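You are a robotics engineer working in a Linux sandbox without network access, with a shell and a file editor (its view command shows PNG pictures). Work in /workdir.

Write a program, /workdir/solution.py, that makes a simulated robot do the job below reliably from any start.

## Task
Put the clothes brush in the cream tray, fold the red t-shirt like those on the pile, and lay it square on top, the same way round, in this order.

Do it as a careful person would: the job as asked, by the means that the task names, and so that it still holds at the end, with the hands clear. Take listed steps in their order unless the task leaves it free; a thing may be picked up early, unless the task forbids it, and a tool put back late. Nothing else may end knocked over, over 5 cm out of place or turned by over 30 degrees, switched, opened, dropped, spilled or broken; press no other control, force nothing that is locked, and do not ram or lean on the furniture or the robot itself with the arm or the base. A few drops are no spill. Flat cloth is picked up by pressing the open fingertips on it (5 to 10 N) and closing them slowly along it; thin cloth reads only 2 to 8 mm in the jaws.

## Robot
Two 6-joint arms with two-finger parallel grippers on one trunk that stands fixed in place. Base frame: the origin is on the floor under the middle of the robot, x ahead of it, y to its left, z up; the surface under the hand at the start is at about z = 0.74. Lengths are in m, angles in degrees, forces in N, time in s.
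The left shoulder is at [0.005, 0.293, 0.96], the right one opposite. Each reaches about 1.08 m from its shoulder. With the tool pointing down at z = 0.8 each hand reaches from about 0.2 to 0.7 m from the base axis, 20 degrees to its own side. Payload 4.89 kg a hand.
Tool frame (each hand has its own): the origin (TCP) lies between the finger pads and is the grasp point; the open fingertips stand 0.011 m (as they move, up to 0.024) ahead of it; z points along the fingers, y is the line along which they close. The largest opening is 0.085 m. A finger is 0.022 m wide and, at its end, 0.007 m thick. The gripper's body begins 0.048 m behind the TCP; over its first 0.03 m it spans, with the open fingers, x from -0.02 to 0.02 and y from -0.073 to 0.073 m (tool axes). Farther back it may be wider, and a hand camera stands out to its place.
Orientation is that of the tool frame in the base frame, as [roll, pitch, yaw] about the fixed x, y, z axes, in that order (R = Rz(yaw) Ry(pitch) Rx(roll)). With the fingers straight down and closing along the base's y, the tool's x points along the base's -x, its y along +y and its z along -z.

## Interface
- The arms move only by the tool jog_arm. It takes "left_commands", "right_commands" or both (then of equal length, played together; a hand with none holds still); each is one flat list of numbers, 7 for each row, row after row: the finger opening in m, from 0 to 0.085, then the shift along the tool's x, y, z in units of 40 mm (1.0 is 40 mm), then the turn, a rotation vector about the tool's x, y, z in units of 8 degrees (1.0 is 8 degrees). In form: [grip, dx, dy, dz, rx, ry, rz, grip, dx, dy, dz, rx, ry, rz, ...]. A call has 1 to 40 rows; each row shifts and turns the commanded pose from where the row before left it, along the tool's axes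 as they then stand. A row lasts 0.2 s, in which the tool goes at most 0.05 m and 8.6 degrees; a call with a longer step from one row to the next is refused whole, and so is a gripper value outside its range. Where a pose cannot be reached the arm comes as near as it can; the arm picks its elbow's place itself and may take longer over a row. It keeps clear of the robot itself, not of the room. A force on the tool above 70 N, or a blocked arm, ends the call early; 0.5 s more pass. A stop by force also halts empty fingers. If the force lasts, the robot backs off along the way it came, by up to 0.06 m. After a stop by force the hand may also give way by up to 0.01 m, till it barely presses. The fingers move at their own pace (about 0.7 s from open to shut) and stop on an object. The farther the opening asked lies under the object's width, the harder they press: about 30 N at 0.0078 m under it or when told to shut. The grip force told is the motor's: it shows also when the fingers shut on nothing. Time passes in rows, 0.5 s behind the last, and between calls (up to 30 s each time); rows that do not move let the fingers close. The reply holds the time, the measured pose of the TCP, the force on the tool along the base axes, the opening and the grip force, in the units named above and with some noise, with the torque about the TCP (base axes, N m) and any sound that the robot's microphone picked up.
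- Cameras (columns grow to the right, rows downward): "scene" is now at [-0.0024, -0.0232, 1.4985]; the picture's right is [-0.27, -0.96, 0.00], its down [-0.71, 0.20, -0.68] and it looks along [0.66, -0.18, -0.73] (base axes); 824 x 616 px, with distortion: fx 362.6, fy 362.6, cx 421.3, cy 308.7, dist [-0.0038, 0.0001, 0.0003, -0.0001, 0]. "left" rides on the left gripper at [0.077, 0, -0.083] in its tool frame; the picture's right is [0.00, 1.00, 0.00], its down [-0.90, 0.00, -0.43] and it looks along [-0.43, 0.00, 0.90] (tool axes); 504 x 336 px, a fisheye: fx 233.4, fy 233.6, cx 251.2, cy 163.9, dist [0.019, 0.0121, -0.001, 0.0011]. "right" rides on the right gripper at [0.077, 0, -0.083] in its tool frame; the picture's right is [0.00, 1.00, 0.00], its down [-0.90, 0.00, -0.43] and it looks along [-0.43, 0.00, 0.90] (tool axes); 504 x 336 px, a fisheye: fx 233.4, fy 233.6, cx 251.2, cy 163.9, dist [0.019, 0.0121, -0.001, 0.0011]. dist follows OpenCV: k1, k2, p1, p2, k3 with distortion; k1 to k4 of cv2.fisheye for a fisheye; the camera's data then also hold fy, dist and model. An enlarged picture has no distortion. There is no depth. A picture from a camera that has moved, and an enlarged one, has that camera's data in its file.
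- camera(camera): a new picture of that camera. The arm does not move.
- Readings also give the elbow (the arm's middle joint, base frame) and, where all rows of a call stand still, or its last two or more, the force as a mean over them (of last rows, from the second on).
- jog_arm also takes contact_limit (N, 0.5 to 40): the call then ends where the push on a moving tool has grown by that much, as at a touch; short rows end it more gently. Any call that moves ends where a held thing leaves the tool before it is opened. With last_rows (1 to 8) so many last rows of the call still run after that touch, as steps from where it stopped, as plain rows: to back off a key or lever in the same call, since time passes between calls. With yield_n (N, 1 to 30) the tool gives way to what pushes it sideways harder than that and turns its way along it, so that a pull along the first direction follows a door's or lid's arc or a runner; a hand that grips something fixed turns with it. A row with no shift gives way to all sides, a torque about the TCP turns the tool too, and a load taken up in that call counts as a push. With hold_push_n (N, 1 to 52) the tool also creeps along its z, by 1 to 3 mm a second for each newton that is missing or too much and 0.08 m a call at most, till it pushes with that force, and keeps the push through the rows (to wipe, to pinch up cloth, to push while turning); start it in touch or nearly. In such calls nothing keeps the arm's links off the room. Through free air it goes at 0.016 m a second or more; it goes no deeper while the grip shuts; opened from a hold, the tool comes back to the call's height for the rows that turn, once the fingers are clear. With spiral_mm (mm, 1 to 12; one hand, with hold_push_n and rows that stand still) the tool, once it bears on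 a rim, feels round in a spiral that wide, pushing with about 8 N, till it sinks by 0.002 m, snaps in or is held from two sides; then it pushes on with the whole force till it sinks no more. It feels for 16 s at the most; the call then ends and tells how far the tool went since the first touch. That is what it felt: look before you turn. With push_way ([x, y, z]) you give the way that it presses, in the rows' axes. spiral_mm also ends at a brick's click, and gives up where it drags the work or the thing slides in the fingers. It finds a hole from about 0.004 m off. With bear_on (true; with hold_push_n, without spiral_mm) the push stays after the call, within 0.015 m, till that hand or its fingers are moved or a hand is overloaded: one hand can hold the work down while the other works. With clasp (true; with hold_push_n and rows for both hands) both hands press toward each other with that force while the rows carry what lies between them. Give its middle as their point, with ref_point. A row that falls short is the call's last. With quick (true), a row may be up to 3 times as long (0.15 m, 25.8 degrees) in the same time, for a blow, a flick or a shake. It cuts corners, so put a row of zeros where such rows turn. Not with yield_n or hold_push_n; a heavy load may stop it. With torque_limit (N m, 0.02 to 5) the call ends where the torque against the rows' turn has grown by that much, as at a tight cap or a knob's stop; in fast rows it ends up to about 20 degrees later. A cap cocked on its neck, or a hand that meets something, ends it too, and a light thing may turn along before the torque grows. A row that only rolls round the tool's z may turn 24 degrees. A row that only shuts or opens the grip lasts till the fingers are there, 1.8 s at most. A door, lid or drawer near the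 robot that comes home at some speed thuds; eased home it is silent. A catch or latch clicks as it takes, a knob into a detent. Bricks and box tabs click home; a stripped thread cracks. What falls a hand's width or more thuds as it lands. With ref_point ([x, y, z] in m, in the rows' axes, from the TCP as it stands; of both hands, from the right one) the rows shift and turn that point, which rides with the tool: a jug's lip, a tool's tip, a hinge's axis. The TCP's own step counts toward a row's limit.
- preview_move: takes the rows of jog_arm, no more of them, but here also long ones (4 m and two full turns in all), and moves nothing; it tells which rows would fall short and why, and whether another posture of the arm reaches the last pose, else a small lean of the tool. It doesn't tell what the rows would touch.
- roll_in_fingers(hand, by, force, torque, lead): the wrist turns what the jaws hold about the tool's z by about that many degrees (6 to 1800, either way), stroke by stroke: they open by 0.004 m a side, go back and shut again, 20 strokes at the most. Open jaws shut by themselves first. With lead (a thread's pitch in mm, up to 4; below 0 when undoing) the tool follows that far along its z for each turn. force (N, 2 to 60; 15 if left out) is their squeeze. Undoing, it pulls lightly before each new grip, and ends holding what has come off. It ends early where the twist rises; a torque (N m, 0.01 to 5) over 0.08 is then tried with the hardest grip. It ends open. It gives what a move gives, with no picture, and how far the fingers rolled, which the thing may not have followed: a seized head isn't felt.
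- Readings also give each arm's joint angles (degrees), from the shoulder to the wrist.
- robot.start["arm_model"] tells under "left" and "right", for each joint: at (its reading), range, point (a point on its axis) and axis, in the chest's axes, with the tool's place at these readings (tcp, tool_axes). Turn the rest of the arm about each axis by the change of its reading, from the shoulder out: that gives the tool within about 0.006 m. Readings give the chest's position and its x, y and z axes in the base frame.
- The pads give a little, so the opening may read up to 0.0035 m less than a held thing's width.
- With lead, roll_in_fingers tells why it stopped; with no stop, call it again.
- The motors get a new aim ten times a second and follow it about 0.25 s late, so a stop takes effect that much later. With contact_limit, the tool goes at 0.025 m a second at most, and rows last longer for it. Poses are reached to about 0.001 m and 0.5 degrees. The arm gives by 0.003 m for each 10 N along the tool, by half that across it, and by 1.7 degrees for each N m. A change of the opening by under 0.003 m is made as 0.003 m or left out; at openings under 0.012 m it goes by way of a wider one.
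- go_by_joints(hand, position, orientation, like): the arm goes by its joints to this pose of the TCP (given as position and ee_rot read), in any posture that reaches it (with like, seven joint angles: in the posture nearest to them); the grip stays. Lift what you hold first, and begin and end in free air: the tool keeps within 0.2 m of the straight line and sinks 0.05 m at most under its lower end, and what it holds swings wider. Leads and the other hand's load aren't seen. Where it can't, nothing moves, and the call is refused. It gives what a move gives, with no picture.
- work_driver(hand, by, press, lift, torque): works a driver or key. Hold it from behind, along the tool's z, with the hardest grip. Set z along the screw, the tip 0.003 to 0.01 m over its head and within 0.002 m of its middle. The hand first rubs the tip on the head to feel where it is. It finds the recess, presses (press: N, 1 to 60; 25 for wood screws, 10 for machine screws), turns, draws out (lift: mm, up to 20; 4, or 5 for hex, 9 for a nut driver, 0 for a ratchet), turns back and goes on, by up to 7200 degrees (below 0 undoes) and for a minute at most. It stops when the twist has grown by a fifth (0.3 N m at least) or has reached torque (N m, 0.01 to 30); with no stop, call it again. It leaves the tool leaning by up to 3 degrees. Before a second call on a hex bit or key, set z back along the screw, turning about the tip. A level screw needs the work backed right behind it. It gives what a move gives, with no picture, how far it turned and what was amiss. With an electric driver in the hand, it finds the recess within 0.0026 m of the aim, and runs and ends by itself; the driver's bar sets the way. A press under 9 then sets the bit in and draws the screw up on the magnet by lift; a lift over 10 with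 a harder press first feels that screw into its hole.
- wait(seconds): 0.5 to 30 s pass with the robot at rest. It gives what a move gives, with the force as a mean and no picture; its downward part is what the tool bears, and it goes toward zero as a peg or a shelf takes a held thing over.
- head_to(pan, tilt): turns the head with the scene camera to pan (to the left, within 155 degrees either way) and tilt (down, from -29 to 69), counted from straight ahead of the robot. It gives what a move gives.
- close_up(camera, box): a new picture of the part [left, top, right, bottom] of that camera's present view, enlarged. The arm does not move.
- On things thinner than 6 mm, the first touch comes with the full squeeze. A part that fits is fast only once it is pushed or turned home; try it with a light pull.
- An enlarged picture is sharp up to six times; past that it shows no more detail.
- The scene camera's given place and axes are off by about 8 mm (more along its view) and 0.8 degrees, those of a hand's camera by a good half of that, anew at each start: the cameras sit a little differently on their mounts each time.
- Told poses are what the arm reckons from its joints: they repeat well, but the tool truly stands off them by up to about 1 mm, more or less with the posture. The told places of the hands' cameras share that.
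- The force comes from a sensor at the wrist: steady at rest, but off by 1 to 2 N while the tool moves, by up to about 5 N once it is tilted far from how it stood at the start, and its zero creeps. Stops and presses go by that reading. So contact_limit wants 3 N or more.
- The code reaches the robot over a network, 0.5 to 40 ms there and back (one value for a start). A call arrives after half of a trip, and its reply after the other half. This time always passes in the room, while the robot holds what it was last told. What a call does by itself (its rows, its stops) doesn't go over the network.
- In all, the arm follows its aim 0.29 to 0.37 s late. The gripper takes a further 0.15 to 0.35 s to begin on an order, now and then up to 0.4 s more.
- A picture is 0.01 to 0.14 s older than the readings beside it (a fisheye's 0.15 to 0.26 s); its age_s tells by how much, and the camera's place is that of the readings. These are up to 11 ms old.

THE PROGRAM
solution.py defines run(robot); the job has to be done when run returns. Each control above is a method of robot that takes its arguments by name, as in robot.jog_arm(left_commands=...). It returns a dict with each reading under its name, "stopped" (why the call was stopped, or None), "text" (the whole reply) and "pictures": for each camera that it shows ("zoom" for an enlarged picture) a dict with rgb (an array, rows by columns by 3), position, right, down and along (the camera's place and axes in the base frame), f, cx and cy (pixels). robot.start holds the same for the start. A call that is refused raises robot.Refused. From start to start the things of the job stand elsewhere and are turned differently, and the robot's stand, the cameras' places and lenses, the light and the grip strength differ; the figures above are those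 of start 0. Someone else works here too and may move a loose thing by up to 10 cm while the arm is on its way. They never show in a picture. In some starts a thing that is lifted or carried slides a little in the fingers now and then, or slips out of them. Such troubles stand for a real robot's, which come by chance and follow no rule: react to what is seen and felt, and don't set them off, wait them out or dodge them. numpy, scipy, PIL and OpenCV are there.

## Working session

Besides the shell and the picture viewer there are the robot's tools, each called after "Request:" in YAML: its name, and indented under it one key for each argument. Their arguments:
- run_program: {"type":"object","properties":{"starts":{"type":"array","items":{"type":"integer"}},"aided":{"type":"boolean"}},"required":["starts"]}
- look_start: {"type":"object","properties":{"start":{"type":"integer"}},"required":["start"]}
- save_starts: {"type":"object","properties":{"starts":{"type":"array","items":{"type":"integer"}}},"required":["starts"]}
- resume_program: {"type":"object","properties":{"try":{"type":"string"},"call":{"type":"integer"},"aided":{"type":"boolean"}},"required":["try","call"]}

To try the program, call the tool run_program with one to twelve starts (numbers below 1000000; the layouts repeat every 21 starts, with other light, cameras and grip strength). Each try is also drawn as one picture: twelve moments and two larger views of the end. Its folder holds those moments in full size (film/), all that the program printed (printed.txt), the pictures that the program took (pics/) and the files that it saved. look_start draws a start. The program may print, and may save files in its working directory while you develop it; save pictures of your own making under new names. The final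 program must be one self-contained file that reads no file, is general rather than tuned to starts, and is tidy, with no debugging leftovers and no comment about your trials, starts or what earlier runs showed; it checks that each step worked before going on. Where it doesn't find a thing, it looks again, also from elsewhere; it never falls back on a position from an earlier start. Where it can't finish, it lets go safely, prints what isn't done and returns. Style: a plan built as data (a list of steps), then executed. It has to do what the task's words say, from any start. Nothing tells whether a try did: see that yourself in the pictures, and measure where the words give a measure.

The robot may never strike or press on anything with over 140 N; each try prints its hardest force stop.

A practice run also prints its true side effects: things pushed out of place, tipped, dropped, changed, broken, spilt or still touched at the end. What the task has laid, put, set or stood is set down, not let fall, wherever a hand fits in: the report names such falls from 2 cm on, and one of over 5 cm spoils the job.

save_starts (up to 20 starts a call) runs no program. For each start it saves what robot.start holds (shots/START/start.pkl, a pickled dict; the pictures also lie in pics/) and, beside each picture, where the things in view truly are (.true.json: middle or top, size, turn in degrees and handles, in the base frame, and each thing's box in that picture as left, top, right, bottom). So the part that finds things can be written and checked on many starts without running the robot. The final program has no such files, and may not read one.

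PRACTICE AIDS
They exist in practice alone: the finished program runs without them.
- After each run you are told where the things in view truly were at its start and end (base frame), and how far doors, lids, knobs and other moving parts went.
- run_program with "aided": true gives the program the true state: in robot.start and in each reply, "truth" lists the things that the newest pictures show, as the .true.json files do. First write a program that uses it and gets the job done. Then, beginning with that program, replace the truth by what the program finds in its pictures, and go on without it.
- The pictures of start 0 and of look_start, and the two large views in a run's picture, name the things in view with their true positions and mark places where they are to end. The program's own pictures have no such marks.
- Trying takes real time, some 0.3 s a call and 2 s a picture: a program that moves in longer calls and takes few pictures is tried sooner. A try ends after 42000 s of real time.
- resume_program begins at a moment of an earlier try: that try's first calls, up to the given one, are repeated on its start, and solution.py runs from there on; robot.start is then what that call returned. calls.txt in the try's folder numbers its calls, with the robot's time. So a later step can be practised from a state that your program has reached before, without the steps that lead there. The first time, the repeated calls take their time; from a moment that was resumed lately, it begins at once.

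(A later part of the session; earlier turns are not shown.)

```bash
cd /workdir && cat src/s1_cloth.py src/s6_fold.py src/s7_plan.py
```

```text
# ---------------------------------------------------------------- handling cloth

def touching(pose, xy, height, opening):
    """The pose with its fingertips, open so wide, round this place and the lower one at this height over the table."""
    slopes = abs(pose.rotation.as_matrix()[..., 2, :2])
    foot = above(xy, height) + (0.009 * slopes[..., 0] + opening / 2 * slopes[..., 1])[..., None] * UP
    return pose._replace(pos=foot - finger_reach(opening)[..., None] * pose.along, grip=opening)


def pinch_options(hand, xy, pleat, firmness):
    """Poses with both fingertips level; firmness is how much the pleat's heading matters."""
    yaw, lean = (a.ravel() for a in np.meshgrid(pleat + np.arange(-360.0, 361, 10), np.arange(-40.0, 41, 10)))
    poses = touching(Pose(None, yaw, lean[:, None] * unit(yaw)), xy, 0.004, 0.0)
    cost = firmness * abs(wrap(yaw - pleat, 180)) + 0.7 * abs(lean) + 0.1 * abs(yaw - bearing(hand, xy))
    return Options(poses.pos, yaw, poses.tilt, cost)


def press_and_shut(arms, spots, thickness, firmness, opening=0.05):
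    """Press the open fingertips on the cloth and shut them slowly."""
    poses = arms.choose({h: pinch_options(h, *spots[h], firmness) for h in spots}, arms.aim)
    height = {h: thickness - 0.002 for h in spots}

    def at(rise, gap, sway=0.0, **more):
        return dict({h: touching(poses[h], spots[h][0] + sway * unit(poses[h].yaw), height[h] + rise, gap) for h in spots}, **more)

    arms.go(at(0.09, opening), at(0.02, opening, exact=True))
    idle = {h: arms.force(h)[2] for h in spots}
    arms.move(at(0.006, opening, exact=True), at(0, opening, exact=True), pressing=True)
    for _ in range(8):
        missing = {h: 7.5 - arms.force(h)[2] + idle[h] for h in spots}
        if max(map(abs, missing.values())) < 2.3:
            break
        for hand in spots:
            height[hand] -= np.clip(0.00033 * missing[hand], -0.004, 0.003)
        arms.move(at(0, opening, exact=True), pressing=True)
    gaps = opening * np.array([0.75, 0.5, 0.25, 0, 0, 0, 0])
    for _ in range(3):
        # A row that sways a little keeps its usual length instead of waiting for the fingers.
        if arms.move(*(at(0.0001 * k, gap, 0.0012 * (1 - k % 2), exact=True) for k, gap in enumerate(gaps)), pressing=True):
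            break
        gaps = gaps[-4:]
    print("pinch", {h: (round(poses[h].yaw), round(norm(poses[h].tilt)), "z %.4f" % height[h], round(7.5 - missing[h], 1), arms.opening(h), arms.reply[h + "_grasp_force"]) for h in spots}, arms.reply["time"])  # DEV


def has_cloth(arms, hand):
    return arms.opening(hand) > 0.0012


def pinch(arms, spots, thickness=0.002, firmness=1.0):
    """Pinch the cloth up a little; again, farther in, where a hand comes up empty.

    spots maps hands to a place and the heading into the cloth there, along which the pleat is to run.
    """
    for _ in range(3):
        press_and_shut(arms, spots, thickness, firmness)
        arms.move(dict({h: arms.aim[h].shifted(0.025 * UP) for h in spots}, exact=True))
        print("   lifted", {h: (arms.opening(h), arms.reply[h + "_grasp_force"]) for h in spots})  # DEV
        arms.holding |= {h for h in spots if has_cloth(arms, h)}
        spots = {h: (xy + 0.008 * unit(heading), heading) for h, (xy, heading) in spots.items() if h not in arms.holding}
        if not spots:
            return
    raise Setback("the fingers do not get hold of the cloth")


def let_go(arms, hands=HANDS, opening=0.03):
    """Open a little and draw the fingers out backwards."""
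    back = {h: arms.aim[h].shifted(-0.045 * arms.aim[h].along)._replace(grip=opening) for h in hands}
    arms.move(dict({h: Pose(grip=opening) for h in hands}, exact=True), dict(back, exact=True, step=0.025),
              {h: back[h].shifted(0.05 * UP) for h in hands})
    arms.holding -= set(hands)


def carry(arms, *legs, **options):
    """A move with cloth in the hands that has to get through and keep the cloth."""
    arrived = arms.move(*legs, **options)
    for hand in arms.holding:
        if not has_cloth(arms, hand):
            raise Setback(f"the {hand} hand has lost the shirt")
    if not arrived:
        raise Setback(f"a move with the shirt was cut short ({arms.reply['stopped'] or 'out of reach'})")


class Hold:
    """Cloth between both hands. Its frame lies midway between them, with the left hand on its left."""

    def __init__(self, arms):
        left, right = (arms.aim[h].pos[:2] for h in HANDS)
        self.arms, self.width = arms, norm(left - right)
        self.frame = Frame((left + right) / 2, wrap(angle_of(left - right) - 90))
        self.yaw = {h: arms.aim[h].yaw - self.frame.yaw for h in HANDS}
        self.tilt = {h: self.frame.local(self.frame.origin + arms.aim[h].tilt) for h in HANDS}

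    def straighten_hands(self):
        self.yaw, self.tilt = {h: 0.0 for h in HANDS}, {h: UPRIGHT for h in HANDS}

    def at(self, frame, ahead, height, lean=0.0):
        """The leg that brings the hands level across the frame, the fingertips leaning ahead."""
        tilts = {h: frame.world(self.tilt[h] + [lean, 0]) - frame.origin for h in HANDS}
        return {h: Pose(frame.at(ahead, SIDE[h] * self.width / 2, height), frame.yaw + self.yaw[h], tilts[h]) for h in HANDS}

    def tension(self):  # DEV
        across = self.arms.aim["left"].pos - self.arms.aim["right"].pos  # DEV
        return (self.arms.force("right") - self.arms.force("left")) @ across / norm(across) / 2  # DEV
  # DEV
    def lay(self, frame, way, step, opening):
        """Go along a way of (ahead, height, lean), slacken the cloth and let it go."""
        legs = [self.at(frame, *stop) for stop in way]
        self.width *= 0.965
        carry(self.arms, *legs, self.at(frame, *way[-1]), step=step)
        let_go(self.arms, opening=opening)

    def tauten(self, most, force):
        """Draw the hands apart till the cloth between them is taut."""
        arms, across = self.arms, np.append(Hold(self.arms).frame.left, 0)
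        arms.move(dict({h: arms.aim[h].shifted(SIDE[h] * (most - self.width) / 2 * across) for h in HANDS}, exact=True), step=0.02, contact_limit=force)
        self.width = Hold(arms).width
        print("taut %.3f" % Hold(arms).width, "T %.1f" % self.tension(), arms.reply["time"])  # DEV


# ---------------------------------------------------------------- the shirt

HALF_LINE = 0.329
SIDE_LINE = 0.15
SIDE_SPOT = 0.218
PRINT_ON_FOLD = -0.02

# The hands' way, as (ahead, height, lean), for laying the halved shirt down toward the robot.
HALVING_WAY = [(0.46, 0.43, 0), (0.28, 0.28, 10), (0.12, 0.14, 25), (0.02, 0.035, 38)]

# Their way across the pile: out, drawing the shirt's lower side flat over the pile's edge, and back in an arc
# that lays the body on it while the upper side trails under.
WAY_OUT = [(0.38, 0.55, 0), (0.27, 0.41, -10), (-0.02, 0.385, -20), (-0.19, 0.345, -30)]
WAY_BACK = [(-0.12, 0.335, -30), (-0.03, 0.3, -30), (0.05, 0.22, -35), (0.09, 0.12, -45), (0.152, 0.075, -50)]


def laying_way(length):
    """The hands' way, as (ahead, height) from where the cloth's end is to lie, for laying it out away from the robot."""
    return [(-0.1, length + 0.04), (0.1, length - 0.06), (0.27, length - 0.22), (length, 0.04)]


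def both_hands(width, way):
    return [(h, ahead, SIDE[h] * width / 2, height) for h in HANDS for ahead, height, *_ in way]


def free_hands(job):
    """After a setback: one hand keeps the shirt if it has it, and what else is held is let go."""
    arms = job.arms
    keeping = [h for h in HANDS if h in arms.holding and has_cloth(arms, h)][:1]
    let_go(arms, [h for h in HANDS if h not in keeping], 0.06)
    arms.move({h: arms.aim[h].raised_to(0.25) for h in HANDS})


def set_down(job):
    """Lower the shirt, if a hand holds it, onto the free part of the table."""
    arms = job.arms
    for hand in list(arms.holding):
        site = job.best_site(0.15 * unit(np.arange(0, 360, 45)), [(h, 0, 0, 0.7) for h in HANDS], 0, 0)
        high = Pose(site.at(0, 0, 0.75), bearing(hand, site.origin), UPRIGHT)
        arms.move({hand: arms.aim[hand].raised_to(0.5)}, {hand: high}, {hand: high._replace(pos=site.at(0, 0, 0.06))})
        let_go(arms, [hand], 0.06)
        job.pile_top = PILE[2]


def make_room(job):
    """Push the pile away from the tray if the shirt would not fit between them."""
    if job.pile_home is None:
        job.see_pile()
        job.pile_home = job.pile
    set_down(job)
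    pile, tray = (job.table.local(corners)[:, 1] for corners in (job.pile_home.box(PILE), job.tray.box(TRAY)))
    gap, spare = tray.min() - pile.max(), pile.min() + TABLE[1] / 2 - 0.12
    way = min(0.72 - gap, spare) if gap < 0.67 else 0
    far_out = norm(job.pile_home.world([0, -PILE[1] / 2 - way]) - ARM_BASE["right"][:2]) > 0.88
    slide_pile(job, job.pile_home.moved(-0.3 * way * far_out, -way), 0.03)


def take_up(job):
    """Get hold of the shirt with the right hand: by the top of its heap, else by the side that is to lie on the right."""
    arms, eye = job.arms, job.eyes.wide.position
    if job.pile_top > PILE[2]:
        job.pile_top = PILE[2]
        job.pinch({"right": (job.pile.world([-0.04, -0.1]), job.pile.yaw)}, thickness=PILE[2] + 0.005)
        return
    for height in (0.11, 0.07, None):
        shirt = job.see_shirt()
        middle = shirt.points.mean(0)
        if height is None or shirt.area > 0.1:
            break
        middle += (eye[:2] - middle) * 0.028 / (eye[2] - TABLE_Z)
        grab = Pose(above(middle, height), bearing("right", middle), UPRIGHT, 0.06)
        arms.go({"right": grab.raised_to(0.22)}, {"right": grab}, {"right": Pose(grip=0.0), "exact": True})
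        arms.move({"right": arms.aim["right"].raised_to(0.3)})
        print("grab", height, "area %.3f" % shirt.area, arms.opening("right"), arms.reply["time"])  # DEV
        if has_cloth(arms, "right"):
            arms.holding.add("right")
            return
    lay = Frame(middle, (job.shirt or job.table).yaw)
    shirt = job.view_shirt(lay, (0.8, 0.9))[1]
    side = lay.world([lay.local(shirt.points)[:, 0].max() - 0.31, 0.3 if job.face_down else -0.3])
    job.pinch({"right": inside_edge(shirt, side, 0.04)})
    job.face_down = False


def watching_options(job, hand, xy):
    """Poses from which this hand's camera looks level at the space over a place, and past the pile."""
    turn, distance, lean = (a.ravel() for a in np.meshgrid(np.arange(20.0, 151, 10), [0.28, 0.36], [60.0, 70]))
    yaw = job.table.yaw - SIDE[hand] * turn
    before_pile = np.maximum(35 - abs(wrap(yaw - angle_of(job.pile.origin - xy))), 0)
    return Options(above(xy - distance[:, None] * unit(yaw), 0.22), yaw, lean[:, None] * unit(yaw), 0.2 * turn + 3 * before_pile - 100 * distance - 0.3 * lean)


def measure_hang(job, hand):
    """How far the shirt hangs down from this hand: roughly as the head sees it, then as the other hand does."""
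    arms, other, pile = job.arms, OTHER[hand], block(job.pile, PILE, 0.018)
    top = arms.aim[hand]
    rough = hang_length(job.eyes.look(), top.pos, pile) or 0.5
    top = top._replace(pos=above(top.pos, min(rough + 0.15, 0.85)))
    watch = arms.choose({other: watching_options(job, other, top.pos[:2])}, {hand: top, other: Pose(grip=0.085)})
    arms.move({other: arms.aim[other].raised_to(0.22)}, {hand: top, **watch})
    print("rough %.3f" % rough, watch)  # DEV
    return min(hang_length(job.eyes.from_hand(other), arms.aim[hand].pos, pile) or rough, 0.81)


def catch_lowest_end(job, hand):
    """Let the shirt hang from this hand, trail its lowest end on the table and pinch that with the other."""
    arms, other = job.arms, OTHER[hand]
    site = job.best_site([(-0.07, 0.1), (0.28, 0.1), (0.28, -0.1), (-0.07, -0.1)],
                         [(hand, -0.06, 0, 0.84), (hand, 0.31, 0, 0.6), (other, 0, 0, 0)], job.table.yaw + SIDE[hand] * 60, 40)
    top = Pose(site.at(-0.06, 0, 0.85), bearing(hand, site.origin), UPRIGHT)
    carry(arms, {hand: arms.aim[hand].towards(top, 0.3).raised_to(0.5)}, {hand: top})
    length = measure_hang(job, hand)
    carry(arms, {hand: top._replace(pos=site.at(-0.06, 0, length + 0.04))},
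          {hand: top._replace(pos=site.at(0.31, 0, max(length - 0.17, 0.15))), "step": 0.04})
    tell(job, "hang %.3f" % length)  # DEV
    shirt = job.view_shirt(site.moved(0.03, 0), (0.36, 0.4), [other])[1]
    job.pinch({other: find_tip(shirt, site.world([0.4, 0]), site.local(shirt.points)[:, 0] < 0.17)})
    return length


def hand_over(arms, hand):
    """This hand lets go, once the other has lifted its end."""
    giver, taker = arms.aim[hand], arms.aim[OTHER[hand]]
    apart = np.append(unit(angle_of(taker.pos - giver.pos)), 0)
    carry(arms, {hand: Pose(above(giver.pos, 0.4), tilt=UPRIGHT), OTHER[hand]: Pose(above(giver.pos + 0.33 * apart, 0.42), tilt=UPRIGHT)})
    let_go(arms, [hand], 0.07)


def lay_out(job, hold, site, length):
    """Lay the hanging cloth on the site, as far out as the hands reach, and let go. Gives the line at which it ends."""
    way = laying_way(length)
    end = length
    while max(norm(pose.pos - ARM_BASE[h]) for h, pose in hold.at(site, end, 0.04).items()) > 1.04 and end > 0.3:
        end -= 0.01
    floor = PILE[2] * any(job.pile.beyond(pose.pos, PILE) < 0.03 for pose in hold.at(site, end, 0).values())
    hold.lay(site, way[:-1] + [(end, floor + min(0.05 + 0.5 * (length - end), 0.1)), (end, floor + 0.04)], 0.045, 0.04)
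    return site.moved(end, 0)


def open_out(job):
    """Pass the shirt from hand to hand by its lowest end till they hold opposite corners, and lay it out so."""
    arms = job.arms
    if not arms.holding:
        take_up(job)
    (hand,) = arms.holding
    for long_enough, single_end in ((np.inf, 0.0), (0.68, 0.006), (0.66, 0.006), (0.0, np.inf)):
        length = catch_lowest_end(job, hand)
        if length > long_enough and arms.opening(OTHER[hand]) < single_end:
            break
        hand_over(arms, hand)
        hand = OTHER[hand]
    site = job.best_site([(0.46, 0.39), (0.2, 0.33), (0, 0.15), (0, -0.15), (0.2, -0.28), (0.46, -0.39)],
                         both_hands(0.74, laying_way(0.46)[::3]), 0, 60)
    hold = Hold(arms)
    hold.straighten_hands()
    hold.width = min(length - 0.1, 0.6)
    carry(arms, hold.at(site, -0.05, 0.54))
    hold.tauten(0.85, 3)
    hold.width -= 0.012
    width = hold.width
    tell(job, "diag hold")  # DEV
    line = lay_out(job, hold, site, 0.46)
    shirt = job.view_shirt(site.moved(0.24, 0), (0.66, 0.95))[1]
    tell(job, "diag laid")  # DEV
    job.sleeves = find_sleeves(shirt, line, width)
    print("sleeves", job.sleeves)  # DEV


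def lay_flat(job):
    """Hang the shirt by its sleeves and lay it flat, face up and with the hem toward the robot."""
    arms, length = job.arms, SLEEVE_SPOTS[0, 0] - 0.01
    site = job.best_site(np.clip(SHIRT, [0, -0.31], [0.56, 0.31]),
                         both_hands(0.5, [laying_way(length)[1], (0.49, 0.05)]) + both_hands(2 * SIDE_SPOT, [(HALF_LINE + 0.1, 0)]), 0, 60)
    job.pinch(job.sleeves, thickness=0.0015)
    hold = Hold(arms)
    lift = hold.at(hold.frame, 0, 0.2)
    hold.straighten_hands()
    hold.width = min(hold.width, 0.46)
    carry(arms, lift, hold.at(site, 0.1, 0.55), hold.at(site, -0.1, length + 0.07))
    hold.tauten(0.75, 3)
    tell(job, "sleeve hold")  # DEV
    lay_out(job, hold, site, length)
    job.shirt = site
    picture, shirt = job.view_shirt(site.moved(0.3, 0), (0.8, 0.8))
    tell(job, "flat laid")  # DEV
    stations = np.linspace(0.05, HALF_LINE, 6)
    job.shirt, sides = square_up(shirt, site, stations)
    letters = job.shirt.local(find_letters(picture, shirt))  # DEV
    print("print", len(letters), len(letters) and np.percentile(letters, [1, 50, 99], axis=0).T.tolist())  # DEV
    # A sleeve may lie beside the body, so each side is followed up from the hem.
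    job.half_widths = {h: min(side[-1], np.polyval(siegelslopes(side, stations), HALF_LINE) + 0.005) for h, side in zip(HANDS, sides)}
    if not 0.42 < sum(job.half_widths.values()) < 0.52:
        raise Setback("the shirt does not lie flat")


def folding_place(job):
    """The nearest place for the pile at which both hands reach across it."""
    def cost(pile):
        reach = max(norm(pile.at(-0.02 - 0.135 * SIDE[h], left, height) - ARM_BASE[h]) for h in HANDS for left, height, _ in WAY_OUT[1:] + WAY_BACK)
        overhang = job.table.beyond(pile.box(PILE), TABLE).max()
        return abs(job.pile_home.local(pile.origin)) @ [0.2, 1] + 5 * max(reach - 1.06, 0) + 3 * max(overhang, 0)

    return min((job.pile_home.moved(slant * way, way) for way in np.arange(0, 0.55, 0.01) for slant in (0, -0.1, -0.22)), key=cost)


def fold_in_half(job):
    """Lift the shirt by both sides at half its length, and lay it down with the chest on top."""
    arms, flat = job.arms, job.shirt
    site = job.best_site([(0, 0.24), (0.12, 0.3), (0.3, 0.3), (0.37, 0.08), (0.37, -0.08), (0.3, -0.29), (0.12, -0.29), (0, -0.24)],
                         both_hands(2 * SIDE_SPOT, HALVING_WAY[::3]) + [("left", 0.03, 0.143, 0), ("right", 0.33, 0.143, 0)],
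                         job.table.yaw / 2, 20 + abs(job.table.yaw) // 5 * 5, folding_place(job))
    job.pinch({h: (flat.world([HALF_LINE, SIDE[h] * (job.half_widths[h] - 0.022)]), flat.yaw - 90 * SIDE[h]) for h in HANDS}, thickness=0.0007, firmness=3)
    hold = Hold(arms)
    hold.width += 0.025
    carry(arms, hold.at(hold.frame, 0, 0.15), hold.at(site, *HALVING_WAY[0]), step=0.04)
    hold.tauten(hold.width + 0.05, 5)
    tell(job, "half hold w %.3f T %.1f" % (hold.width, hold.tension()))  # DEV
    hold.lay(site, HALVING_WAY[1:], 0.028, 0.03)
    job.shirt = site


def check_halved(job):
    """Measure the halved shirt: its middle line by the print, and its length from the fold to the collar."""
    picture, shirt = job.view_shirt(job.shirt.moved(0.18, 0), (0.55, 0.75))
    frame = square_up(shirt, job.shirt, [0.025, 0.04, 0.055])[0]
    letters = frame.local(find_letters(picture, shirt))
    print("print", len(letters), len(letters) and np.percentile(letters, [1, 50, 99], axis=0).T.tolist())  # DEV
    job.face_down = len(letters) < 100
    if job.face_down:
        raise Setback("the shirt's print is not on top")
    job.shirt = frame = frame.moved(0, np.percentile(letters[:, 1], [2, 98]).mean())
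    across = np.linspace(-0.15, 0.15, 13)
    lengths = shirt.extent(frame.world([(0, s) for s in across]), frame.ahead) + np.interp(abs(across), [0, 0.05, 0.075, 0.1, 0.15], [0.019, 0.013, 0.002, 0.02, 0.04])
    job.length = np.median(lengths)
    outline = frame.local(shirt.patch.xy[abs(shirt.depths) < 0.0012])
    job.left_outline = outline[outline[:, 1] > 0.12]
    print("length %.3f" % job.length, lengths - job.length), tell(job, "halved", frame)  # DEV
    if abs(job.length - PILE[0]) > 0.022 or np.ptp(lengths) > 0.04:
        raise Setback("the halved shirt is askew, or not as long as those on the pile")


def draw_pile_near(job):
    slide_pile(job, folding_place(job), 0.015)


def fold_onto_pile(job):
    """Lift the halved shirt along its left fold line, and lay it on the pile so that both sides come to lie under it."""
    arms, length = job.arms, job.length
    # The pile may have shoved the shirt along, so its left side is found again first.
    shirt = follow(job.view_shirt(job.shirt.moved(0.18, 0.2), (0.5, 0.55))[1], job.shirt, job.left_outline)
    job.pinch({"left": (shirt.world([0.025, SIDE_LINE]), shirt.yaw),
               "right": (shirt.world([min(length - 0.065, 0.65 - length), SIDE_LINE]), shirt.yaw + 180)}, thickness=0.0035, firmness=3)
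    hold = Hold(arms)
    site = job.pile.moved(shirt.local(hold.frame.origin)[0] - length / 2 + 0.008, 0, 90)
    carry(arms, hold.at(hold.frame, 0, 0.1))
    hold.tauten(hold.width + 0.03, 5)
    out = [hold.at(site.moved(0, -0.014), *stop) for stop in WAY_OUT]
    carry(arms, hold.at(hold.frame, -0.09, 0.3), hold.at(hold.frame, -0.1, 0.48), out[0], step=0.04)
    tell(job, "side hold w %.3f T %.1f" % (hold.width, hold.tension()), job.pile)  # DEV
    carry(arms, *out[1:], step=0.035)
    tell(job, "turn", job.pile)  # DEV
    job.pile_top = PILE[2] + 0.022
    hold.lay(site, WAY_BACK, 0.03, 0.025)


def check_fold(job):
    """The print has to show square in the middle of the pile, the top has to be smooth, and no cloth may hang beside it."""
    pile, top = job.pile, job.pile_top
    picture = job.eyes.clear_view(block(pile, PILE, 0.1))
    chest = pile.moved(PRINT_ON_FOLD, 0)
    lettering = find_print(picture, chest, top)
    if lettering is None:
        raise Setback("the shirt's print does not show on top")
    shirt = Silhouette(picture, pile.origin, height=top, half=0.35)
    beside = picture.red & ~picture.cover([block(pile, (*PILE[:2], top), 0.027)])
    overhang = (shirt.mask & (picture.sample(beside, above(shirt.patch.xy, top)) > 0.5)).sum() * shirt.patch.cell ** 2
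    print("check", pile.local(lettering.origin), "turn %.1f overhang %.5f pleats %.6f" % (lettering.yaw - pile.yaw, overhang, pleated_area(picture, Frame(lettering.origin, pile.yaw), top)))  # DEV
    if overhang > 0.0005 or abs(chest.local(lettering.origin)).max() > 0.025 or abs(lettering.yaw - pile.yaw) > 18:
        raise Setback("the shirt does not lie square on the pile")
    if pleated_area(picture, Frame(lettering.origin, pile.yaw), top) > 0.00008:
        raise Setback("the folded shirt is not smooth")


def push_pile_back(job):
    if job.pile_home is not None:
        slide_pile(job, job.pile_home, 0.015)


# ---------------------------------------------------------------- the plan

class Step(NamedTuple):
    """What is to be done and how; from which step on to try again after a setback (None: from this one), and how often."""
    aim: str
    do: Callable
    again: Callable = None
    tries: int = 3


PLAN = [
    Step("find the table, the tray and the pile", look_round),
    Step("put the brush in the tray", stow_brush),
    Step("make room beside the pile", make_room),
    Step("open the shirt out", open_out, tries=8),
    Step("lay the shirt flat", lay_flat, again=open_out, tries=6),
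    Step("fold the shirt in half", fold_in_half, again=open_out, tries=6),
    Step("get the halved shirt straight and face up", check_halved, again=open_out, tries=6),
    Step("see that the brush is still in the tray", check_brush),
    Step("bring the pile within reach of both hands", draw_pile_near),
    Step("fold the shirt's sides under and lay it on the pile", fold_onto_pile, again=make_room, tries=5),
    Step("get the shirt square on the pile", check_fold, again=make_room, tries=4),
]
TIDYING_UP = [Step("push the pile back to its place", push_pile_back)]


def carry_out(job, steps):
    """Do the steps in their order. If one uses up its tries, let go and give those that are not done."""
    index, setbacks = 0, Counter()
    while index < len(steps):
        step = steps[index]
        print("==", step.do.__name__, job.arms.reply["time"])  # DEV
        try:
            step.do(job)
            index += 1
        except (Setback, job.arms.robot.Refused) as setback:
            print(f"Could not {step.aim}: {setback}.")
            _print("SETBACK", step.do.__name__, setback), tell(job, "failed")  # DEV
            free_hands(job)
            setbacks[step] += 1
            if setbacks.total() >= MOST_SETBACKS:  # DEV
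                setbacks[step] = step.tries  # DEV
            if setbacks[step] == step.tries:
                set_down(job)
                break
            index = [s.do for s in steps].index(step.again or step.do)
    return steps[index:]


def run(robot):
    job = Job(robot)
    not_done = carry_out(job, PLAN) + carry_out(job, TIDYING_UP)
    if not_done:
        print("Not done:", "; ".join(step.aim for step in not_done) + ".")
    else:
        print("The brush is in the tray, and the shirt lies folded on the pile.")
```

```bash
cd /workdir && cat src/s2_camera.py src/s3_find.py src/s4_shirt.py
```

```text
# ---------------------------------------------------------------- pictures

class Picture:
    """A picture with its camera, whose told place is put right by a small turn and shift (mount)."""

    def __init__(self, data, mount=np.zeros(6), arm_balls=()):
        self.data = data
        self.arm_balls = arm_balls
        told = np.stack([data["right"], data["down"], data["along"]], 1)
        self.axes = told @ Rotation.from_rotvec(mount[:3]).as_matrix()
        self.position = np.asarray(data["position"]) + told @ mount[3:]
        self.shape = data["rgb"].shape[:2]

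    def pixels(self, points):
        d = self.data
        x, y, z = np.moveaxis((np.asarray(points, float) - self.position) @ self.axes, -1, 0)
        a, b = x / np.maximum(z, 1e-3), y / np.maximum(z, 1e-3)
        if d.get("model") == "fisheye":
            off_axis = np.hypot(x, y) + 1e-12
            angle = np.arctan2(off_axis, z)
            scale = angle * np.polyval([*d["dist"][::-1], 1], angle ** 2) / off_axis
            a, b = x * scale, y * scale
        elif d.get("dist") is not None:
            k1, k2, p1, p2, k3 = d["dist"]
            a, b = np.clip(a, -20, 20), np.clip(b, -20, 20)
            r2 = np.minimum(a * a + b * b, 3)
            radial = np.polyval([k3, k2, k1, 1], r2)
            a, b = a * radial + 2 * p1 * a * b + p2 * (r2 + 2 * a * a), b * radial + p1 * (r2 + 2 * b * b) + 2 * p2 * a * b
        return np.clip(np.stack([d["cx"] + d["f"] * a, d["cy"] + d.get("fy", d["f"]) * b], -1), -3e4, 3e4)

    def span(self, length, xy):
        """About how many pixels this length takes up at a place on the table."""
        return round(length * self.data["f"] / norm(above(xy, 0.0) - self.position))

    def sample(self, image, points):
        """The values of an image of this picture's size at a grid of points."""
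        pixels = self.pixels(points).astype(np.float32)
        return cv2.remap(image.astype(np.float32), pixels[..., 0], pixels[..., 1], cv2.INTER_LINEAR)

    def cover(self, solids):
        """The pixels taken up by convex solids, each given by points."""
        mask = np.zeros(self.shape, np.uint8)
        for points in solids:
            points = points[(points - self.position) @ self.axes[:, 2] > 0.02]
            if len(points):
                cv2.fillConvexPoly(mask, cv2.convexHull(self.pixels(points).astype(np.int32)), 1)
        return mask > 0

    @cached_property
    def channels(self):
        """The logarithms of red, green and blue."""
        return np.moveaxis(np.log(cv2.GaussianBlur(self.data["rgb"].astype(np.float32), (0, 0), 0.8) + 4), 2, 0)

    @cached_property
    def hidden(self):
        """The pixels that the arms may take up."""
        rims = []
        for balls in self.arm_balls:
            for middle, radius in zip(balls, BALL_RADII + 0.012):
                across = np.linalg.svd((middle - self.position)[None])[2][1:]
                rims.append(middle + radius * unit(np.arange(0, 360, 30)) @ across)
        return self.cover(rims)

    @cached_property
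    def red(self):
        r, g, b = self.channels
        return (r - g - 1.2 * np.maximum(g - b, 0) > 0.4) & (r > np.log(22))


def block(frame, size, margin=0.0):
    """The corners of a box that stands on the table."""
    corners = frame.box(size, margin)
    return np.vstack([above(corners, 0.0), above(corners, size[2])])


def share_hidden(eye, points, postures, balls=slice(None)):
    """For each posture of an arm, the share of the points that it hides from the eye."""
    lengths = norm(points - eye)
    middles = postures[:, balls] - eye
    along = middles @ ((points - eye) / lengths[:, None]).T
    nearest = np.clip(along, 0, lengths)
    squared = (middles ** 2).sum(2)[..., None] - 2 * nearest * along + nearest ** 2
    return (squared < (BALL_RADII[balls, None] + 0.02) ** 2).any(1).mean(1)


class Eyes:
    """The scene camera on the head, and the cameras on the hands."""

    def __init__(self, robot, arms):
        self.robot, self.arms = robot, arms
        self.mount = np.zeros(6)
        self.wide = self.look()

    def develop(self, data):
        return Picture(data, self.mount, [balls_at(h, self.arms.aim[h]) for h in HANDS])

    def look(self):
        self.wide = self.develop(self.robot.camera(camera="scene")["pictures"]["scene"])
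        return self.wide

    def from_hand(self, hand):
        return Picture(self.robot.camera(camera=hand)["pictures"][hand])

    def turn_to(self, point):
        way = point - self.wide.position * UP
        self.robot.head_to(pan=float(angle_of(way)), tilt=float(min(np.degrees(np.arctan2(-way[2], norm(way[:2]))), 65)))
        return self.look()

    def close_up(self, points):
        """An enlarged picture that holds all the points; the head turns if it has to."""
        size = np.array(self.wide.shape[::-1])
        pixels = self.wide.pixels(points)
        if (pixels < 0).any() or (pixels > size).any():
            pixels = self.turn_to(np.mean(points, 0)).pixels(points)
        box = np.clip([pixels.min(0), pixels.max(0)], 0, size)
        return self.develop(self.robot.close_up(camera="scene", box=[int(v) for v in box.ravel()])["pictures"]["zoom"])

    def step_aside(self, points, hands):
        """Take those of these hands aside that are low or hide one of the points, and tell whether they got there."""
        arms, options = self.arms, {}
        for hand in hands:
            now = arms.aim[hand]
            if now.pos[2] < TABLE_Z + 0.2 or share_hidden(self.wide.position, points, balls_at(hand, now)[None])[0] > 0:
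                rest = resting_options(hand, now)
                options[hand] = rest._replace(cost=rest.cost + 600 * share_hidden(self.wide.position, points, arm_posture(hand, *rest[:3])[1]))
        return not options or arms.move({h: arms.aim[h].raised_to(0.2) for h in options}, arms.choose(options, arms.aim))

    def clear_view(self, corners, hands=HANDS):
        """Take these hands out of the way, then give a close-up of the space between the corners."""
        corners = np.asarray(corners)
        points = np.unique((2 * corners[:, None] + corners).reshape(-1, 3) / 3, axis=0)
        if not self.step_aside(points, hands):
            for hand in reversed(hands):
                self.step_aside(points, [hand])
        return self.close_up(corners)


class Patch:
    """A square grid of places on the table."""

    def __init__(self, middle, half, cell):
        self.corner, self.cell = np.asarray(middle[:2]) - half, cell
        ticks = np.arange(0, 2 * half, cell)
        self.xy = self.corner + np.stack(np.meshgrid(ticks, ticks, indexing="ij"), -1)

    def read(self, values, xy):
        index = np.moveaxis((np.asarray(xy) - self.corner) / self.cell, -1, 0)
        return ndimage.map_coordinates(values, index, order=1, mode="nearest")


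def largest_blob(mask):
    labels, count = ndimage.label(mask)
    return labels == 1 + np.argmax(np.bincount(labels.ravel())[1:]) if count else mask > 0


class Silhouette:
    """The largest red shape round a place, seen from above as if it lay at this height."""

    def __init__(self, picture, middle, blind=False, height=0.005, half=0.6, table=None):
        self.patch = Patch(middle, half, 0.0025)
        mask = picture.sample(picture.red & ~np.asarray(blind), above(self.patch.xy, height)) > 0.5
        if table is not None:
            mask &= table.moved(-0.1, 0).beyond(self.patch.xy, (TABLE[0] + 0.2, TABLE[1])) < 0
        self.mask = ndimage.binary_fill_holes(largest_blob(ndimage.binary_opening(mask, np.ones((2, 2)))))
        self.points = self.patch.xy[self.mask]
        self.area = len(self.points) * self.patch.cell ** 2

    @cached_property
    def depths(self):
        inside, outside = (cv2.distanceTransform(m.astype(np.uint8), cv2.DIST_L2, 5) for m in (self.mask, ~self.mask))
        return ndimage.gaussian_filter((inside - outside).astype(float), 1.0) * self.patch.cell

    def depth(self, xy):
        """How far the places lie inside the outline; below zero outside it."""
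        return self.patch.read(self.depths, xy)

    def extent(self, start, way, most=0.7):
        """How far the shape reaches from each start along the way."""
        lengths = np.arange(0, most, 0.001)
        return ((self.depth(np.asarray(start)[..., None, :] + lengths[:, None] * way) > 0) * lengths).max(-1)


# ---------------------------------------------------------------- finding the rigid things

def find_table(picture):
    """The table's middle and heading, from where its colour begins and ends. The view has to be on the table."""
    sight = picture.axes[:, 2]
    middle = (picture.position + sight * (TABLE_Z - picture.position[2]) / sight[2])[:2]
    patch = Patch(middle, 1.15, 0.005)
    grid = above(patch.xy, 0.0)
    seen = picture.sample(~picture.hidden & ~ndimage.binary_dilation(picture.red, iterations=3), grid) > 0.99
    colours = np.stack([cv2.GaussianBlur(picture.sample(c, grid), (0, 0), 0.8) for c in picture.channels], -1)
    change = colours - np.median(colours[seen & (norm(patch.xy - middle) < 0.3)], axis=0)
    shade = change.mean(2)
    likeness = np.exp(-(norm(change - shade[..., None]) / 0.07) ** 2 - (shade / 0.5) ** 2)
    slope = np.stack(np.gradient(likeness), -1)
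    at_edge = ndimage.binary_erosion(seen, iterations=4) & (norm(slope) > 0.02)
    places, slope = patch.xy[at_edge], slope[at_edge]
    ticks = np.arange(-1.6, 1.6, 0.005)

    def rise(way, among=slice(None)):
        votes = np.histogram((places[among] - middle) @ way, ticks, weights=slope[among] @ way)[0]
        return ndimage.gaussian_filter1d(votes, 1.2)

    yaws = np.arange(-70, 70, 0.25)
    votes = np.array([rise(unit(yaw)) for yaw in yaws]) * (abs(ticks[1:] + 0.4) < 0.32)
    best, front = np.unravel_index(np.argmax(votes), votes.shape)
    table = Frame(middle, yaws[best]).moved(ticks[front] + 0.0025 + TABLE[0] / 2, 0)
    ends = ndimage.gaussian_filter1d(rise(table.left, abs(table.local(places)[:, 0]) < TABLE[0] / 2), 2.0)
    span = round(TABLE[1] / 0.005)
    return table.moved(0, ticks[np.argmax(ends[:-span] - ends[span:])] + TABLE[1] / 2)


def best_box(picture, image, height, size, patch, yaws, table):
    """The box in which the image stands out most from a band round it: the contrast, and the box's frame."""
    plan = picture.sample(image, above(patch.xy, height)) * (table.beyond(patch.xy, TABLE) < 0.0)
    plan = cv2.GaussianBlur(plan, (0, 0), 0.03 * size[0] / patch.cell)
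    centre = (len(plan) - 1) / 2
    inner, outer = (tuple(int((s + band) / patch.cell) // 2 * 2 + 1 for s in size[1::-1]) for band in (0, 0.04))
    share = np.prod(inner) / np.prod(outer)
    best = (-np.inf, None)
    for yaw in yaws:
        turned = cv2.warpAffine(plan, cv2.getRotationMatrix2D((centre, centre), -float(yaw), 1), plan.shape)
        contrast = (cv2.blur(turned, inner) - cv2.blur(turned, outer)) / (1 - share)
        peak = np.unravel_index(np.argmax(contrast), contrast.shape)
        if contrast[peak] > best[0]:
            best = (contrast[peak], Frame(patch.corner + centre * patch.cell, yaw).moved(*(np.array(peak) - centre) * patch.cell))
    return best


def find_box(picture, image, height, size, table, near, least, turn=90):
    """The frame of a box-shaped thing, sought near a place or on the whole table; None if none stands out enough."""
    patch = Patch(table.origin, 0.9, 0.006) if near is None else Patch(near, 0.16 + 0.7 * size[0], 0.004)
    rough = best_box(picture, image, height, size, patch, table.yaw + np.arange(-turn, turn, 6), table)[1]
    patch = Patch(rough.origin, 0.04 + 0.7 * size[0], 0.0015)
    contrast, frame = best_box(picture, image, height, size, patch, rough.yaw + np.arange(-6, 6.1, 0.5), table)
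    print("   box", size, "contrast %.2f" % contrast, frame)  # DEV
    return frame if contrast > least else None


def on_table(picture, table):
    """The pixels that show the table top or what lies on it."""
    return picture.cover([above(subdivided(table.box(TABLE, -0.03), 0.05), 0.0)]) & ~picture.hidden


def creaminess(picture, table):
    """From 0 to 1 for each pixel, as it is lighter and warmer than the table."""
    r, g, b = picture.channels
    cream, shown = r - b + (r + g + b) / 6, on_table(picture, table) & ~picture.red
    if not shown.any():
        return np.zeros(picture.shape)
    return np.clip((cream - np.median(cream[shown]) - 0.02) / 0.15, 0, 1) * (r > np.median(r[shown]) - 0.25) * (r - g < 0.6) * shown


def find_tray(picture, table, near=None, others=()):
    """The tray's frame. others are solids that may cover a part of it."""
    image = np.where(picture.cover(others), 0.45, creaminess(picture, table))
    return find_box(picture, image, 0.012, (TRAY[0] + 0.012, TRAY[1] + 0.01), table, near, 0.35)


def tray_has_moved(picture, table, tray, hand_pose):
    """Whether some of the tray shows outside its known place; the hand and the brush in it may hide the rest."""
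    brush = block(Frame(hand_pose.pos[:2], hand_pose.yaw), (*BRUSH[:2], 0.06), 0.02) + (hand_pose.pos[2] - TABLE_Z - 0.04) * UP
    patch = Patch(tray.origin, 0.2, 0.002)
    cream = picture.sample(creaminess(picture, table) * ~picture.cover([brush]), above(patch.xy, 0.012)) > 0.5
    astray = ndimage.binary_opening(cream & (tray.beyond(patch.xy, TRAY) > 0.012), np.ones((5, 5)))
    print("   astray", astray.sum() * patch.cell ** 2)  # DEV
    return astray.sum() * patch.cell ** 2 > 0.001


def find_print(picture, guess, height):
    """The frame of the pale lettering on a red shirt's chest; None unless all of it shows near the guess."""
    patch = Patch(guess.origin, 0.13, 0.002)
    green, cloth = (picture.sample(image, above(patch.xy, height)) for image in (picture.channels[1], picture.red))
    cloth = ndimage.binary_fill_holes(cloth > 0.5) & (norm(patch.xy - guess.origin) < 0.125)
    letters = patch.xy[cloth & (green > np.median(green[cloth]) + 0.8)] if cloth.any() else []
    if len(letters) < 500:
        return None
    spreads, axes = np.linalg.eigh(np.cov(letters.T))
    print("   print", len(letters), letters.mean(0), np.sqrt(spreads), "%.1f" % wrap(angle_of(axes[:, 0]), 180))  # DEV
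    if abs(np.sqrt(spreads) - [0.025, 0.04]).max() > 0.006:
        return None
    return Frame(letters.mean(0), guess.yaw + wrap(angle_of(axes[:, 0]) - PRINT_SLANT - guess.yaw, 180))


def find_pile(picture, table, near=None, top=PILE[2]):
    """The pile by its outline, and more exactly by its print while that is not covered."""
    image = np.where(picture.hidden, 0.4, ndimage.binary_fill_holes(picture.red))
    body = find_box(picture, image, 0.6 * top, np.add(PILE[:2], 0.8 * top - 0.026), table, near, 0.5, 36)
    for middle in (near, body and body.origin):
        if middle is not None and top == PILE[2]:
            lettering = find_print(picture, Frame(middle, table.yaw).moved(PRINT_ON_PILE, 0), top)
            if lettering:
                return lettering.moved(-PRINT_ON_PILE, 0)
    # The sloping shoulders leave the far corners empty, which draws the best box back.
    return body and body.moved(0.01, 0)


def find_brush(picture, table, top, near=None):
    """The brush by its wooden back at the height top; if it has rolled over, by the wood and the dark bristles beside it."""
    shown, size = on_table(picture, table), np.add(BRUSH[:2], 0.004)
    r, g, b = picture.channels
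    wood = np.clip((g - b - 0.5 * (r - g) - 0.17) / 0.25, 0, 1) * (r > np.log(50)) * shown
    upright = find_box(picture, wood, top - 0.005, size, table, near, 0.55)
    if upright is not None:
        return upright
    by_wood = ndimage.distance_transform_edt(~ndimage.binary_opening(wood > 0.7)) < picture.span(0.03, table.origin if near is None else near)
    bristles = by_wood & shown & ~picture.red & (picture.channels.max(0) < np.log(60))
    return find_box(picture, np.maximum(wood, bristles), top - 0.008, size, table, near, 0.38)


def find_fingertip(picture, pose):
    """The end of the nearer of two shut fingers: where it is, and where the picture shows it (None if it doesn't)."""
    x, y, z = pose.rotation.as_matrix().T
    end = pose.pos + finger_reach(0) * z + 0.007 * y * np.sign(y @ (picture.position - pose.pos))
    across, along = np.meshgrid(np.arange(-0.065, 0.065, 0.0005), np.arange(-0.065, 0.065, 0.0005))
    grid = end + across[..., None] * x + along[..., None] * z
    pattern = np.ones((57, 81), np.float32)
    pattern[:33, 18:63] = 0
    match = cv2.matchTemplate(picture.sample(np.logaddexp(picture.channels.max(0), 3.0), grid), pattern, cv2.TM_CCOEFF_NORMED)
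    row, column = np.unravel_index(np.argmax(match), match.shape)
    print("   tip %.2f" % match.max(), end, across[0, column + 40].round(4), along[row + 32, 0].round(4))  # DEV
    face_on = abs(y @ (end - picture.position)) > 0.7 * norm(end - picture.position)
    return end, picture.pixels(grid[row + 32, column + 40]) if face_on and match.max() > 0.78 else None


# ---------------------------------------------------------------- measuring the shirt

def hang_length(picture, top, pile):
    """How far the cloth hangs down below this point; None if the picture doesn't show it."""
    side = np.append(unit(angle_of(top - picture.position) + 90), 0)
    across, down = np.meshgrid(np.arange(-0.2, 0.2, 0.004), np.arange(0, top[2] - TABLE_Z + 0.04, 0.004))
    cloth = largest_blob(picture.sample(picture.red & ~picture.cover([pile]), top + across[..., None] * side - down[..., None] * UP) > 0.5)
    return down[cloth].max() if cloth.sum() > 200 else None


def inside_edge(shirt, xy, inset):
    """The nearest place so far inside the outline, and the heading into the cloth there."""
    places = shirt.patch.xy[abs(shirt.depths - inset) < 0.002]
    if not len(places):
        raise Setback("the shirt is not where it was laid")
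    spot = places[np.argmin(norm(places - xy))]
    ring = unit(np.arange(0, 360, 20))
    return spot, angle_of(shirt.depth(spot + 0.025 * ring) @ ring)


def find_tip(shirt, root, allowed=None):
    """Where to pinch the end of the cloth that lies farthest from the root, and the heading into the cloth."""
    points = shirt.points if allowed is None else shirt.points[allowed]
    if len(points) < 50:
        raise Setback("the shirt's end is not seen on the table")
    tip = points[np.argmax(norm(points - root))]
    heading = angle_of(shirt.points[norm(shirt.points - tip) < 0.05].mean(0) - tip)
    return tip + 0.028 * unit(heading), heading


def find_sleeves(shirt, line, width):
    """Where to pinch the sleeves of a shirt that hung between two hands and was laid down behind their line.

    It lies doubled along that line, so its outline tells which two points were held.
    """
    across = np.linspace(-0.45, 0.45, 28) * width
    seen = shirt.extent(line.world([(0, s) for s in across]), -line.ahead)
    outline = subdivided(SHIRT, 0.012)
    inward = [0.38, 0] - outline[::2]
    holds = outline[::2] + 0.025 * inward / norm(inward)[:, None]
    best = None
    for left, right in holds[np.argwhere(abs(norm(holds[:, None] - holds) + 0.03 - min(width, 0.78)) < 0.07)]:
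        fold, scale = Frame((left + right) / 2, angle_of(left - right) - 90), [1, width / norm(left - right)]
        depth, along = (fold.local(outline) * scale).T
        flaps = np.where(abs(along - across[:, None]) < 0.009, depth, 0)
        error = seen - abs(flaps).max(1)
        misfit = abs(error - np.median(error)).mean() + 0.15 * abs(np.median(error)) + 0.1 * abs(norm(left - right) - width)
        if best is None or misfit < best[0]:
            best = misfit, fold.local(SLEEVE_SPOTS) * scale, flaps, np.median(error), left, right
    if best is None or best[0] > 0.05:
        raise Setback("the shirt does not lie open enough to tell its sleeves")
    print("   fit %.3f shift %.3f" % (best[0], best[3]), best[4], best[5], best[1].tolist(), "seen", seen[::3])  # DEV
    spots, flaps, shift = best[1:4]
    found = {}
    for hand, (depth, along) in zip(HANDS, spots[np.argsort(-spots[:, 1])]):
        other_flap = np.interp(along, across, (-np.sign(depth) * flaps).max(1))
        if abs(along) < width / 2 - 0.13 and abs(depth) < other_flap + 0.02:
            raise Setback("a sleeve lies under other cloth")
        found[hand] = inside_edge(shirt, line.world([-abs(depth) - shift, along]), 0.022)
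    return found


def square_up(shirt, frame, stations):
    """The frame at the middle of the cloth's near edge, and the cloth's reach to either side at these distances from it."""
    across = np.linspace(-0.18, 0.18, 19)
    for _ in range(4):
        sides = np.array([shirt.extent(frame.world([(s, 0) for s in stations]), SIDE[h] * frame.left, 0.45) for h in HANDS])
        frame = frame.moved(0, np.median(sides[0] - sides[1]) / 2)
        edge = 0.2 - shirt.extent(frame.world([(0.2, s) for s in across]), -frame.ahead, 0.4)
        slope, offset = siegelslopes(edge, across)
        frame = frame.moved(offset, 0, -np.degrees(np.arctan(slope)))
    print("   squared", frame, "edge", (edge - offset - slope * across)[::2], "sides", sides.tolist())  # DEV
    if abs(edge - offset - slope * across).mean() > 0.012:
        raise Setback("the shirt's near edge is not straight")
    return frame, sides


def follow(shirt, frame, outline):
    """The frame near the given one that lays this piece of outline on the cloth's edge."""
    def misfit(move):
        return shirt.depth(frame.moved(*move).world(outline))

    rough = min(((0, left, 0) for left in np.arange(-0.1, 0.15, 0.01)), key=lambda move: abs(misfit(move)).mean())
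    fit = least_squares(misfit, rough, loss="soft_l1", f_scale=0.003, x_scale=[0.01, 0.01, 3])
    print("   follow", fit.x, "%.4f" % abs(fit.fun).mean())  # DEV
    if abs(fit.fun).mean() > 0.008:
        raise Setback("the shirt no longer lies as it was laid")
    return frame.moved(*fit.x)


def find_letters(picture, shirt, height=0.005):
    """The places at which the pale lettering shows on the cloth."""
    green = picture.sample(picture.channels[1], above(shirt.patch.xy, height))
    inside = shirt.depths > 0.03
    return shirt.patch.xy[inside & (green > np.median(green[shirt.mask]) + 0.9)] if inside.any() else np.zeros((0, 2))


def pleated_area(picture, chest, height):
    """How much of the folded shirt's top round the lettering shows a pleat's dark line or the edge of its sheen."""
    cell = 0.00125
    ahead, left = np.meshgrid(np.arange(-0.13, 0.09, cell), np.arange(-0.13, 0.1, cell), indexing="ij")
    red, green = (picture.sample(channel, above(chest.world(np.stack([ahead, left], -1)), height)) for channel in picture.channels[:2])
    letters = (green > np.median(green) + 0.8) & (abs(ahead) < 0.08) & (abs(left) < 0.1)
    plain = ndimage.distance_transform_edt(~letters) * cell > 0.015
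    light, sheen = (ndimage.gaussian_filter(image, (1, 3)) for image in ((red + green) / 2, green - red))
    lines = (ndimage.grey_closing(light, (9, 1)) - light > 0.2) | (abs(ndimage.gaussian_filter(sheen, 1, order=(1, 0))) > 0.06)
    return (lines & plain).sum() * cell ** 2
```

```bash
cd /workdir && cat dev/t_way.py dev/ds.sh dev/e19.py dev/e24.py dev/head.py dev/mk2.sh; ls dev
```

```text
"""Dry run of the brush stage with true places; draws the ways."""
import sys, os, json, numpy as np, cv2
sys.path.insert(0,'/workdir/dev'); os.chdir('/tmp')
import fake2, tools
G={}; exec(open('/workdir/solution.py').read(),G)
globals().update({k:v for k,v in G.items() if k!='print'})
Ls=json.load(open('/workdir/dev/layouts.json')); ims=[]
for i in sys.argv[1:]:
    L=Ls[i]; open('log.txt','w').close()
    r=fake2.Fake(int(i)); job=Job(r); job.see_table(job.eyes.wide)
    job.tray=Frame(np.array(L['tray'][:2]),L['a']); job.pile=Frame(np.array(L['pile']),L['pile_yaw'])
    job.arms.things={TRAY:job.tray,PILE:job.pile}
    im=np.full((170,310,3),255,np.uint8)
    def px(P): q=job.table.local(P); return np.int32(np.c_[155-q[:,1]*200,85-q[:,0]*200])
    def draw(P,c,closed=True): cv2.polylines(im,[px(P)],closed,c,1,cv2.LINE_AA)
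    draw(job.table.box(TABLE),(0,0,0)); draw(job.tray.box(TRAY),(0,150,150)); draw(job.pile.box(PILE),(0,0,200))
    shirt=job.shirt_in(job.eyes.wide,job.table.origin,0.85); q=px(shirt.points); im[q[:,1].clip(0,169),q[:,0].clip(0,309)]=(150,150,255)
    job.see_shirt=lambda:shirt; job.see_tray=lambda *a:None
    t=truth(r.start,'clothes brush'); st={'b':(Frame(np.array(t['centre'][:2]),t['yaw']+90) if t else job.pile.moved(-.04,.07,10),0.069)}
    job.seek=lambda *a:st['b']; G['find_brush']=lambda *a:st['b'][0]; G['tray_has_moved']=lambda *a:False
    job.arms.opening=lambda h:0.042
    def wr(job,hand,*a):
        w=way_round(job,hand,*a); draw(w,(255,0,0) if hand=='left' else (0,160,0),False); return w
    G['way_round']=wr
    def cb(job,hand,s,t,sh): carry_brush(job,hand,s,t,sh); st['b']=t
    G['carry_brush']=cb
    try: stow_brush(job)
    except Setback as e: print(i,e)
    print(i,round(r.t),open('log.txt').read().count('!!'),end='; ')
    cv2.putText(im,i,(270,25),0,0.6,(0,0,0),1); ims.append(im[...,::-1])
tools.save('/tmp/m.png',ims,5)
#!/bin/bash
cd /workdir; sh dev/mk2.sh dev/e19.py; python3 dev/sites.py "$@" 2>&1 | sed -E 's/\|(hang|diag|sleeve|flat|half|halved|side|turn)//g; s/site /s/g; s/push (.)[a-z]* ([-0-9.]*) [-0-9.]* [-0-9.]* [-0-9.]* cost /\1\2 c/g' | cut -c1-200


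def top_view(job):
    pile = job.pile
    job.eyes.clear_view(block(pile, PILE, 0.1))
    T = job.arms.robot.camera(camera="scene").get("truth", [])
    for t in T:
        if t["name"] == "folded red t-shirt" and t["centre"][2] > 0.76:
            pile = Frame(np.array(t["centre"][:2]), t["yaw"] + 90)
    print("true pile", pile, "mine", job.pile)
    tell(job, "end", pile)


PLAN.insert(-1, Step("photo", top_view))
MOST_SETBACKS = 2


def top_view(job):
    pile = job.pile
    job.eyes.clear_view(block(pile, PILE, 0.1))
    T = job.arms.robot.camera(camera="scene").get("truth", [])
    for t in T:
        if t["name"] == "folded red t-shirt" and t["centre"][2] > 0.76:
            pile = Frame(np.array(t["centre"][:2]), t["yaw"] + 90)
    print("true pile", pile, "mine", job.pile)
    tell(job, "end", pile)


PLAN.insert(-1, Step("photo", top_view))
MOST_SETBACKS = 3

FORCED = [[0.577, 0.545], [0.552, 0.564], [0.615, 0.416]]


def forced(job):
    if FORCED and min(norm(np.array(FORCED) - job.tray.origin)) < 0.015:
        FORCED.clear()
        raise Setback("forced")


PLAN.append(Step("forced", forced, again=make_room))


import time as _time
_print = print
_T0 = _time.time()
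np.set_printoptions(legacy="1.25", precision=3, suppress=True)


def print(*a):
    with open("log.txt", "a") as f:
        _print(*a, file=f)


def truth(s, name):
    for t in s.get("truth", []):
        if t["name"] == name:
            return t


def show(arms, tag=""):
    s = arms.reply
    print(tag, "t", s["time"], "real %.0f" % (_time.time() - _T0), *[f"| {h[0]} {np.round(s[h+'_position'],3).tolist()} y{arms.aim[h].yaw:.0f} t{np.round(arms.aim[h].tilt).tolist()} F{s[h+'_wrist_force']} o{s[h+'_opening']} g{s[h+'_grasp_force']}" for h in HANDS])


_move = Arms.move


def _logged(self, *legs, **kw):
    ok = _move(self, *legs, **kw)
    if not ok and "contact_limit" not in kw:
        print("STOPPED", self.reply["time"], str(self.reply["stopped"])[:120], [l[:200] for l in self.reply["text"].split("\n") if "row" in l])
    return ok


Arms.move = _logged


def tell(job, tag="", frame=None):
    t = truth(job.arms.robot.camera(camera="scene"), "red t-shirt")
    show(job.arms, tag)
    if t:
        P = np.array(t["own_corners"] + [t["neck"]])
        if frame is not None:
            P = np.c_[frame.local(P), P[:, 2] - TABLE_Z]
        print("     truth", P.round(3).tolist(), t["lies_open"], t["top_z"], frame.local(t["corners"]).round(3).tolist() if frame is not None else "")
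#!/bin/bash
# usage: dev/mk2.sh driver.py  -> solution.py = src/s0 + dev head + rest of src + driver
cd /workdir; cat src/s0_base.py dev/head.py src/s[1-9]_*.py "$@" > solution.py; python3 -m py_compile solution.py
at.py
br.sh
crop.py
ds.sh
e1.py
e10.py
e11.py
e12.py
e13.py
e14.py
e15.py
e16.py
e17.py
e18.py
e19.py
e2.py
e20.py
e21.py
e22.py
e23.py
e24.py
e3.py
e4.py
e5.py
e6.py
e7.py
e8.py
e9.py
fake.py
fake2.py
fit.py
fl.sh
head.py
keep.sh
lay.py
layouts.json
layouts.py
lg.sh
lib0.py
lib1.py
lib2.py
lib3.py
lib4.py
lib5.py
mk.sh
mk2.sh
mont.py
packs.py
plan.py
res.sh
restore.py
sites.py
sub.py
t_check.py
t_chk.py
t_feat.py
t_feat2.py
t_find.py
t_find2.py
t_print.py
t_set.py
t_top.py
t_track.py
t_way.py
tools.py
v.py
x.sh
```

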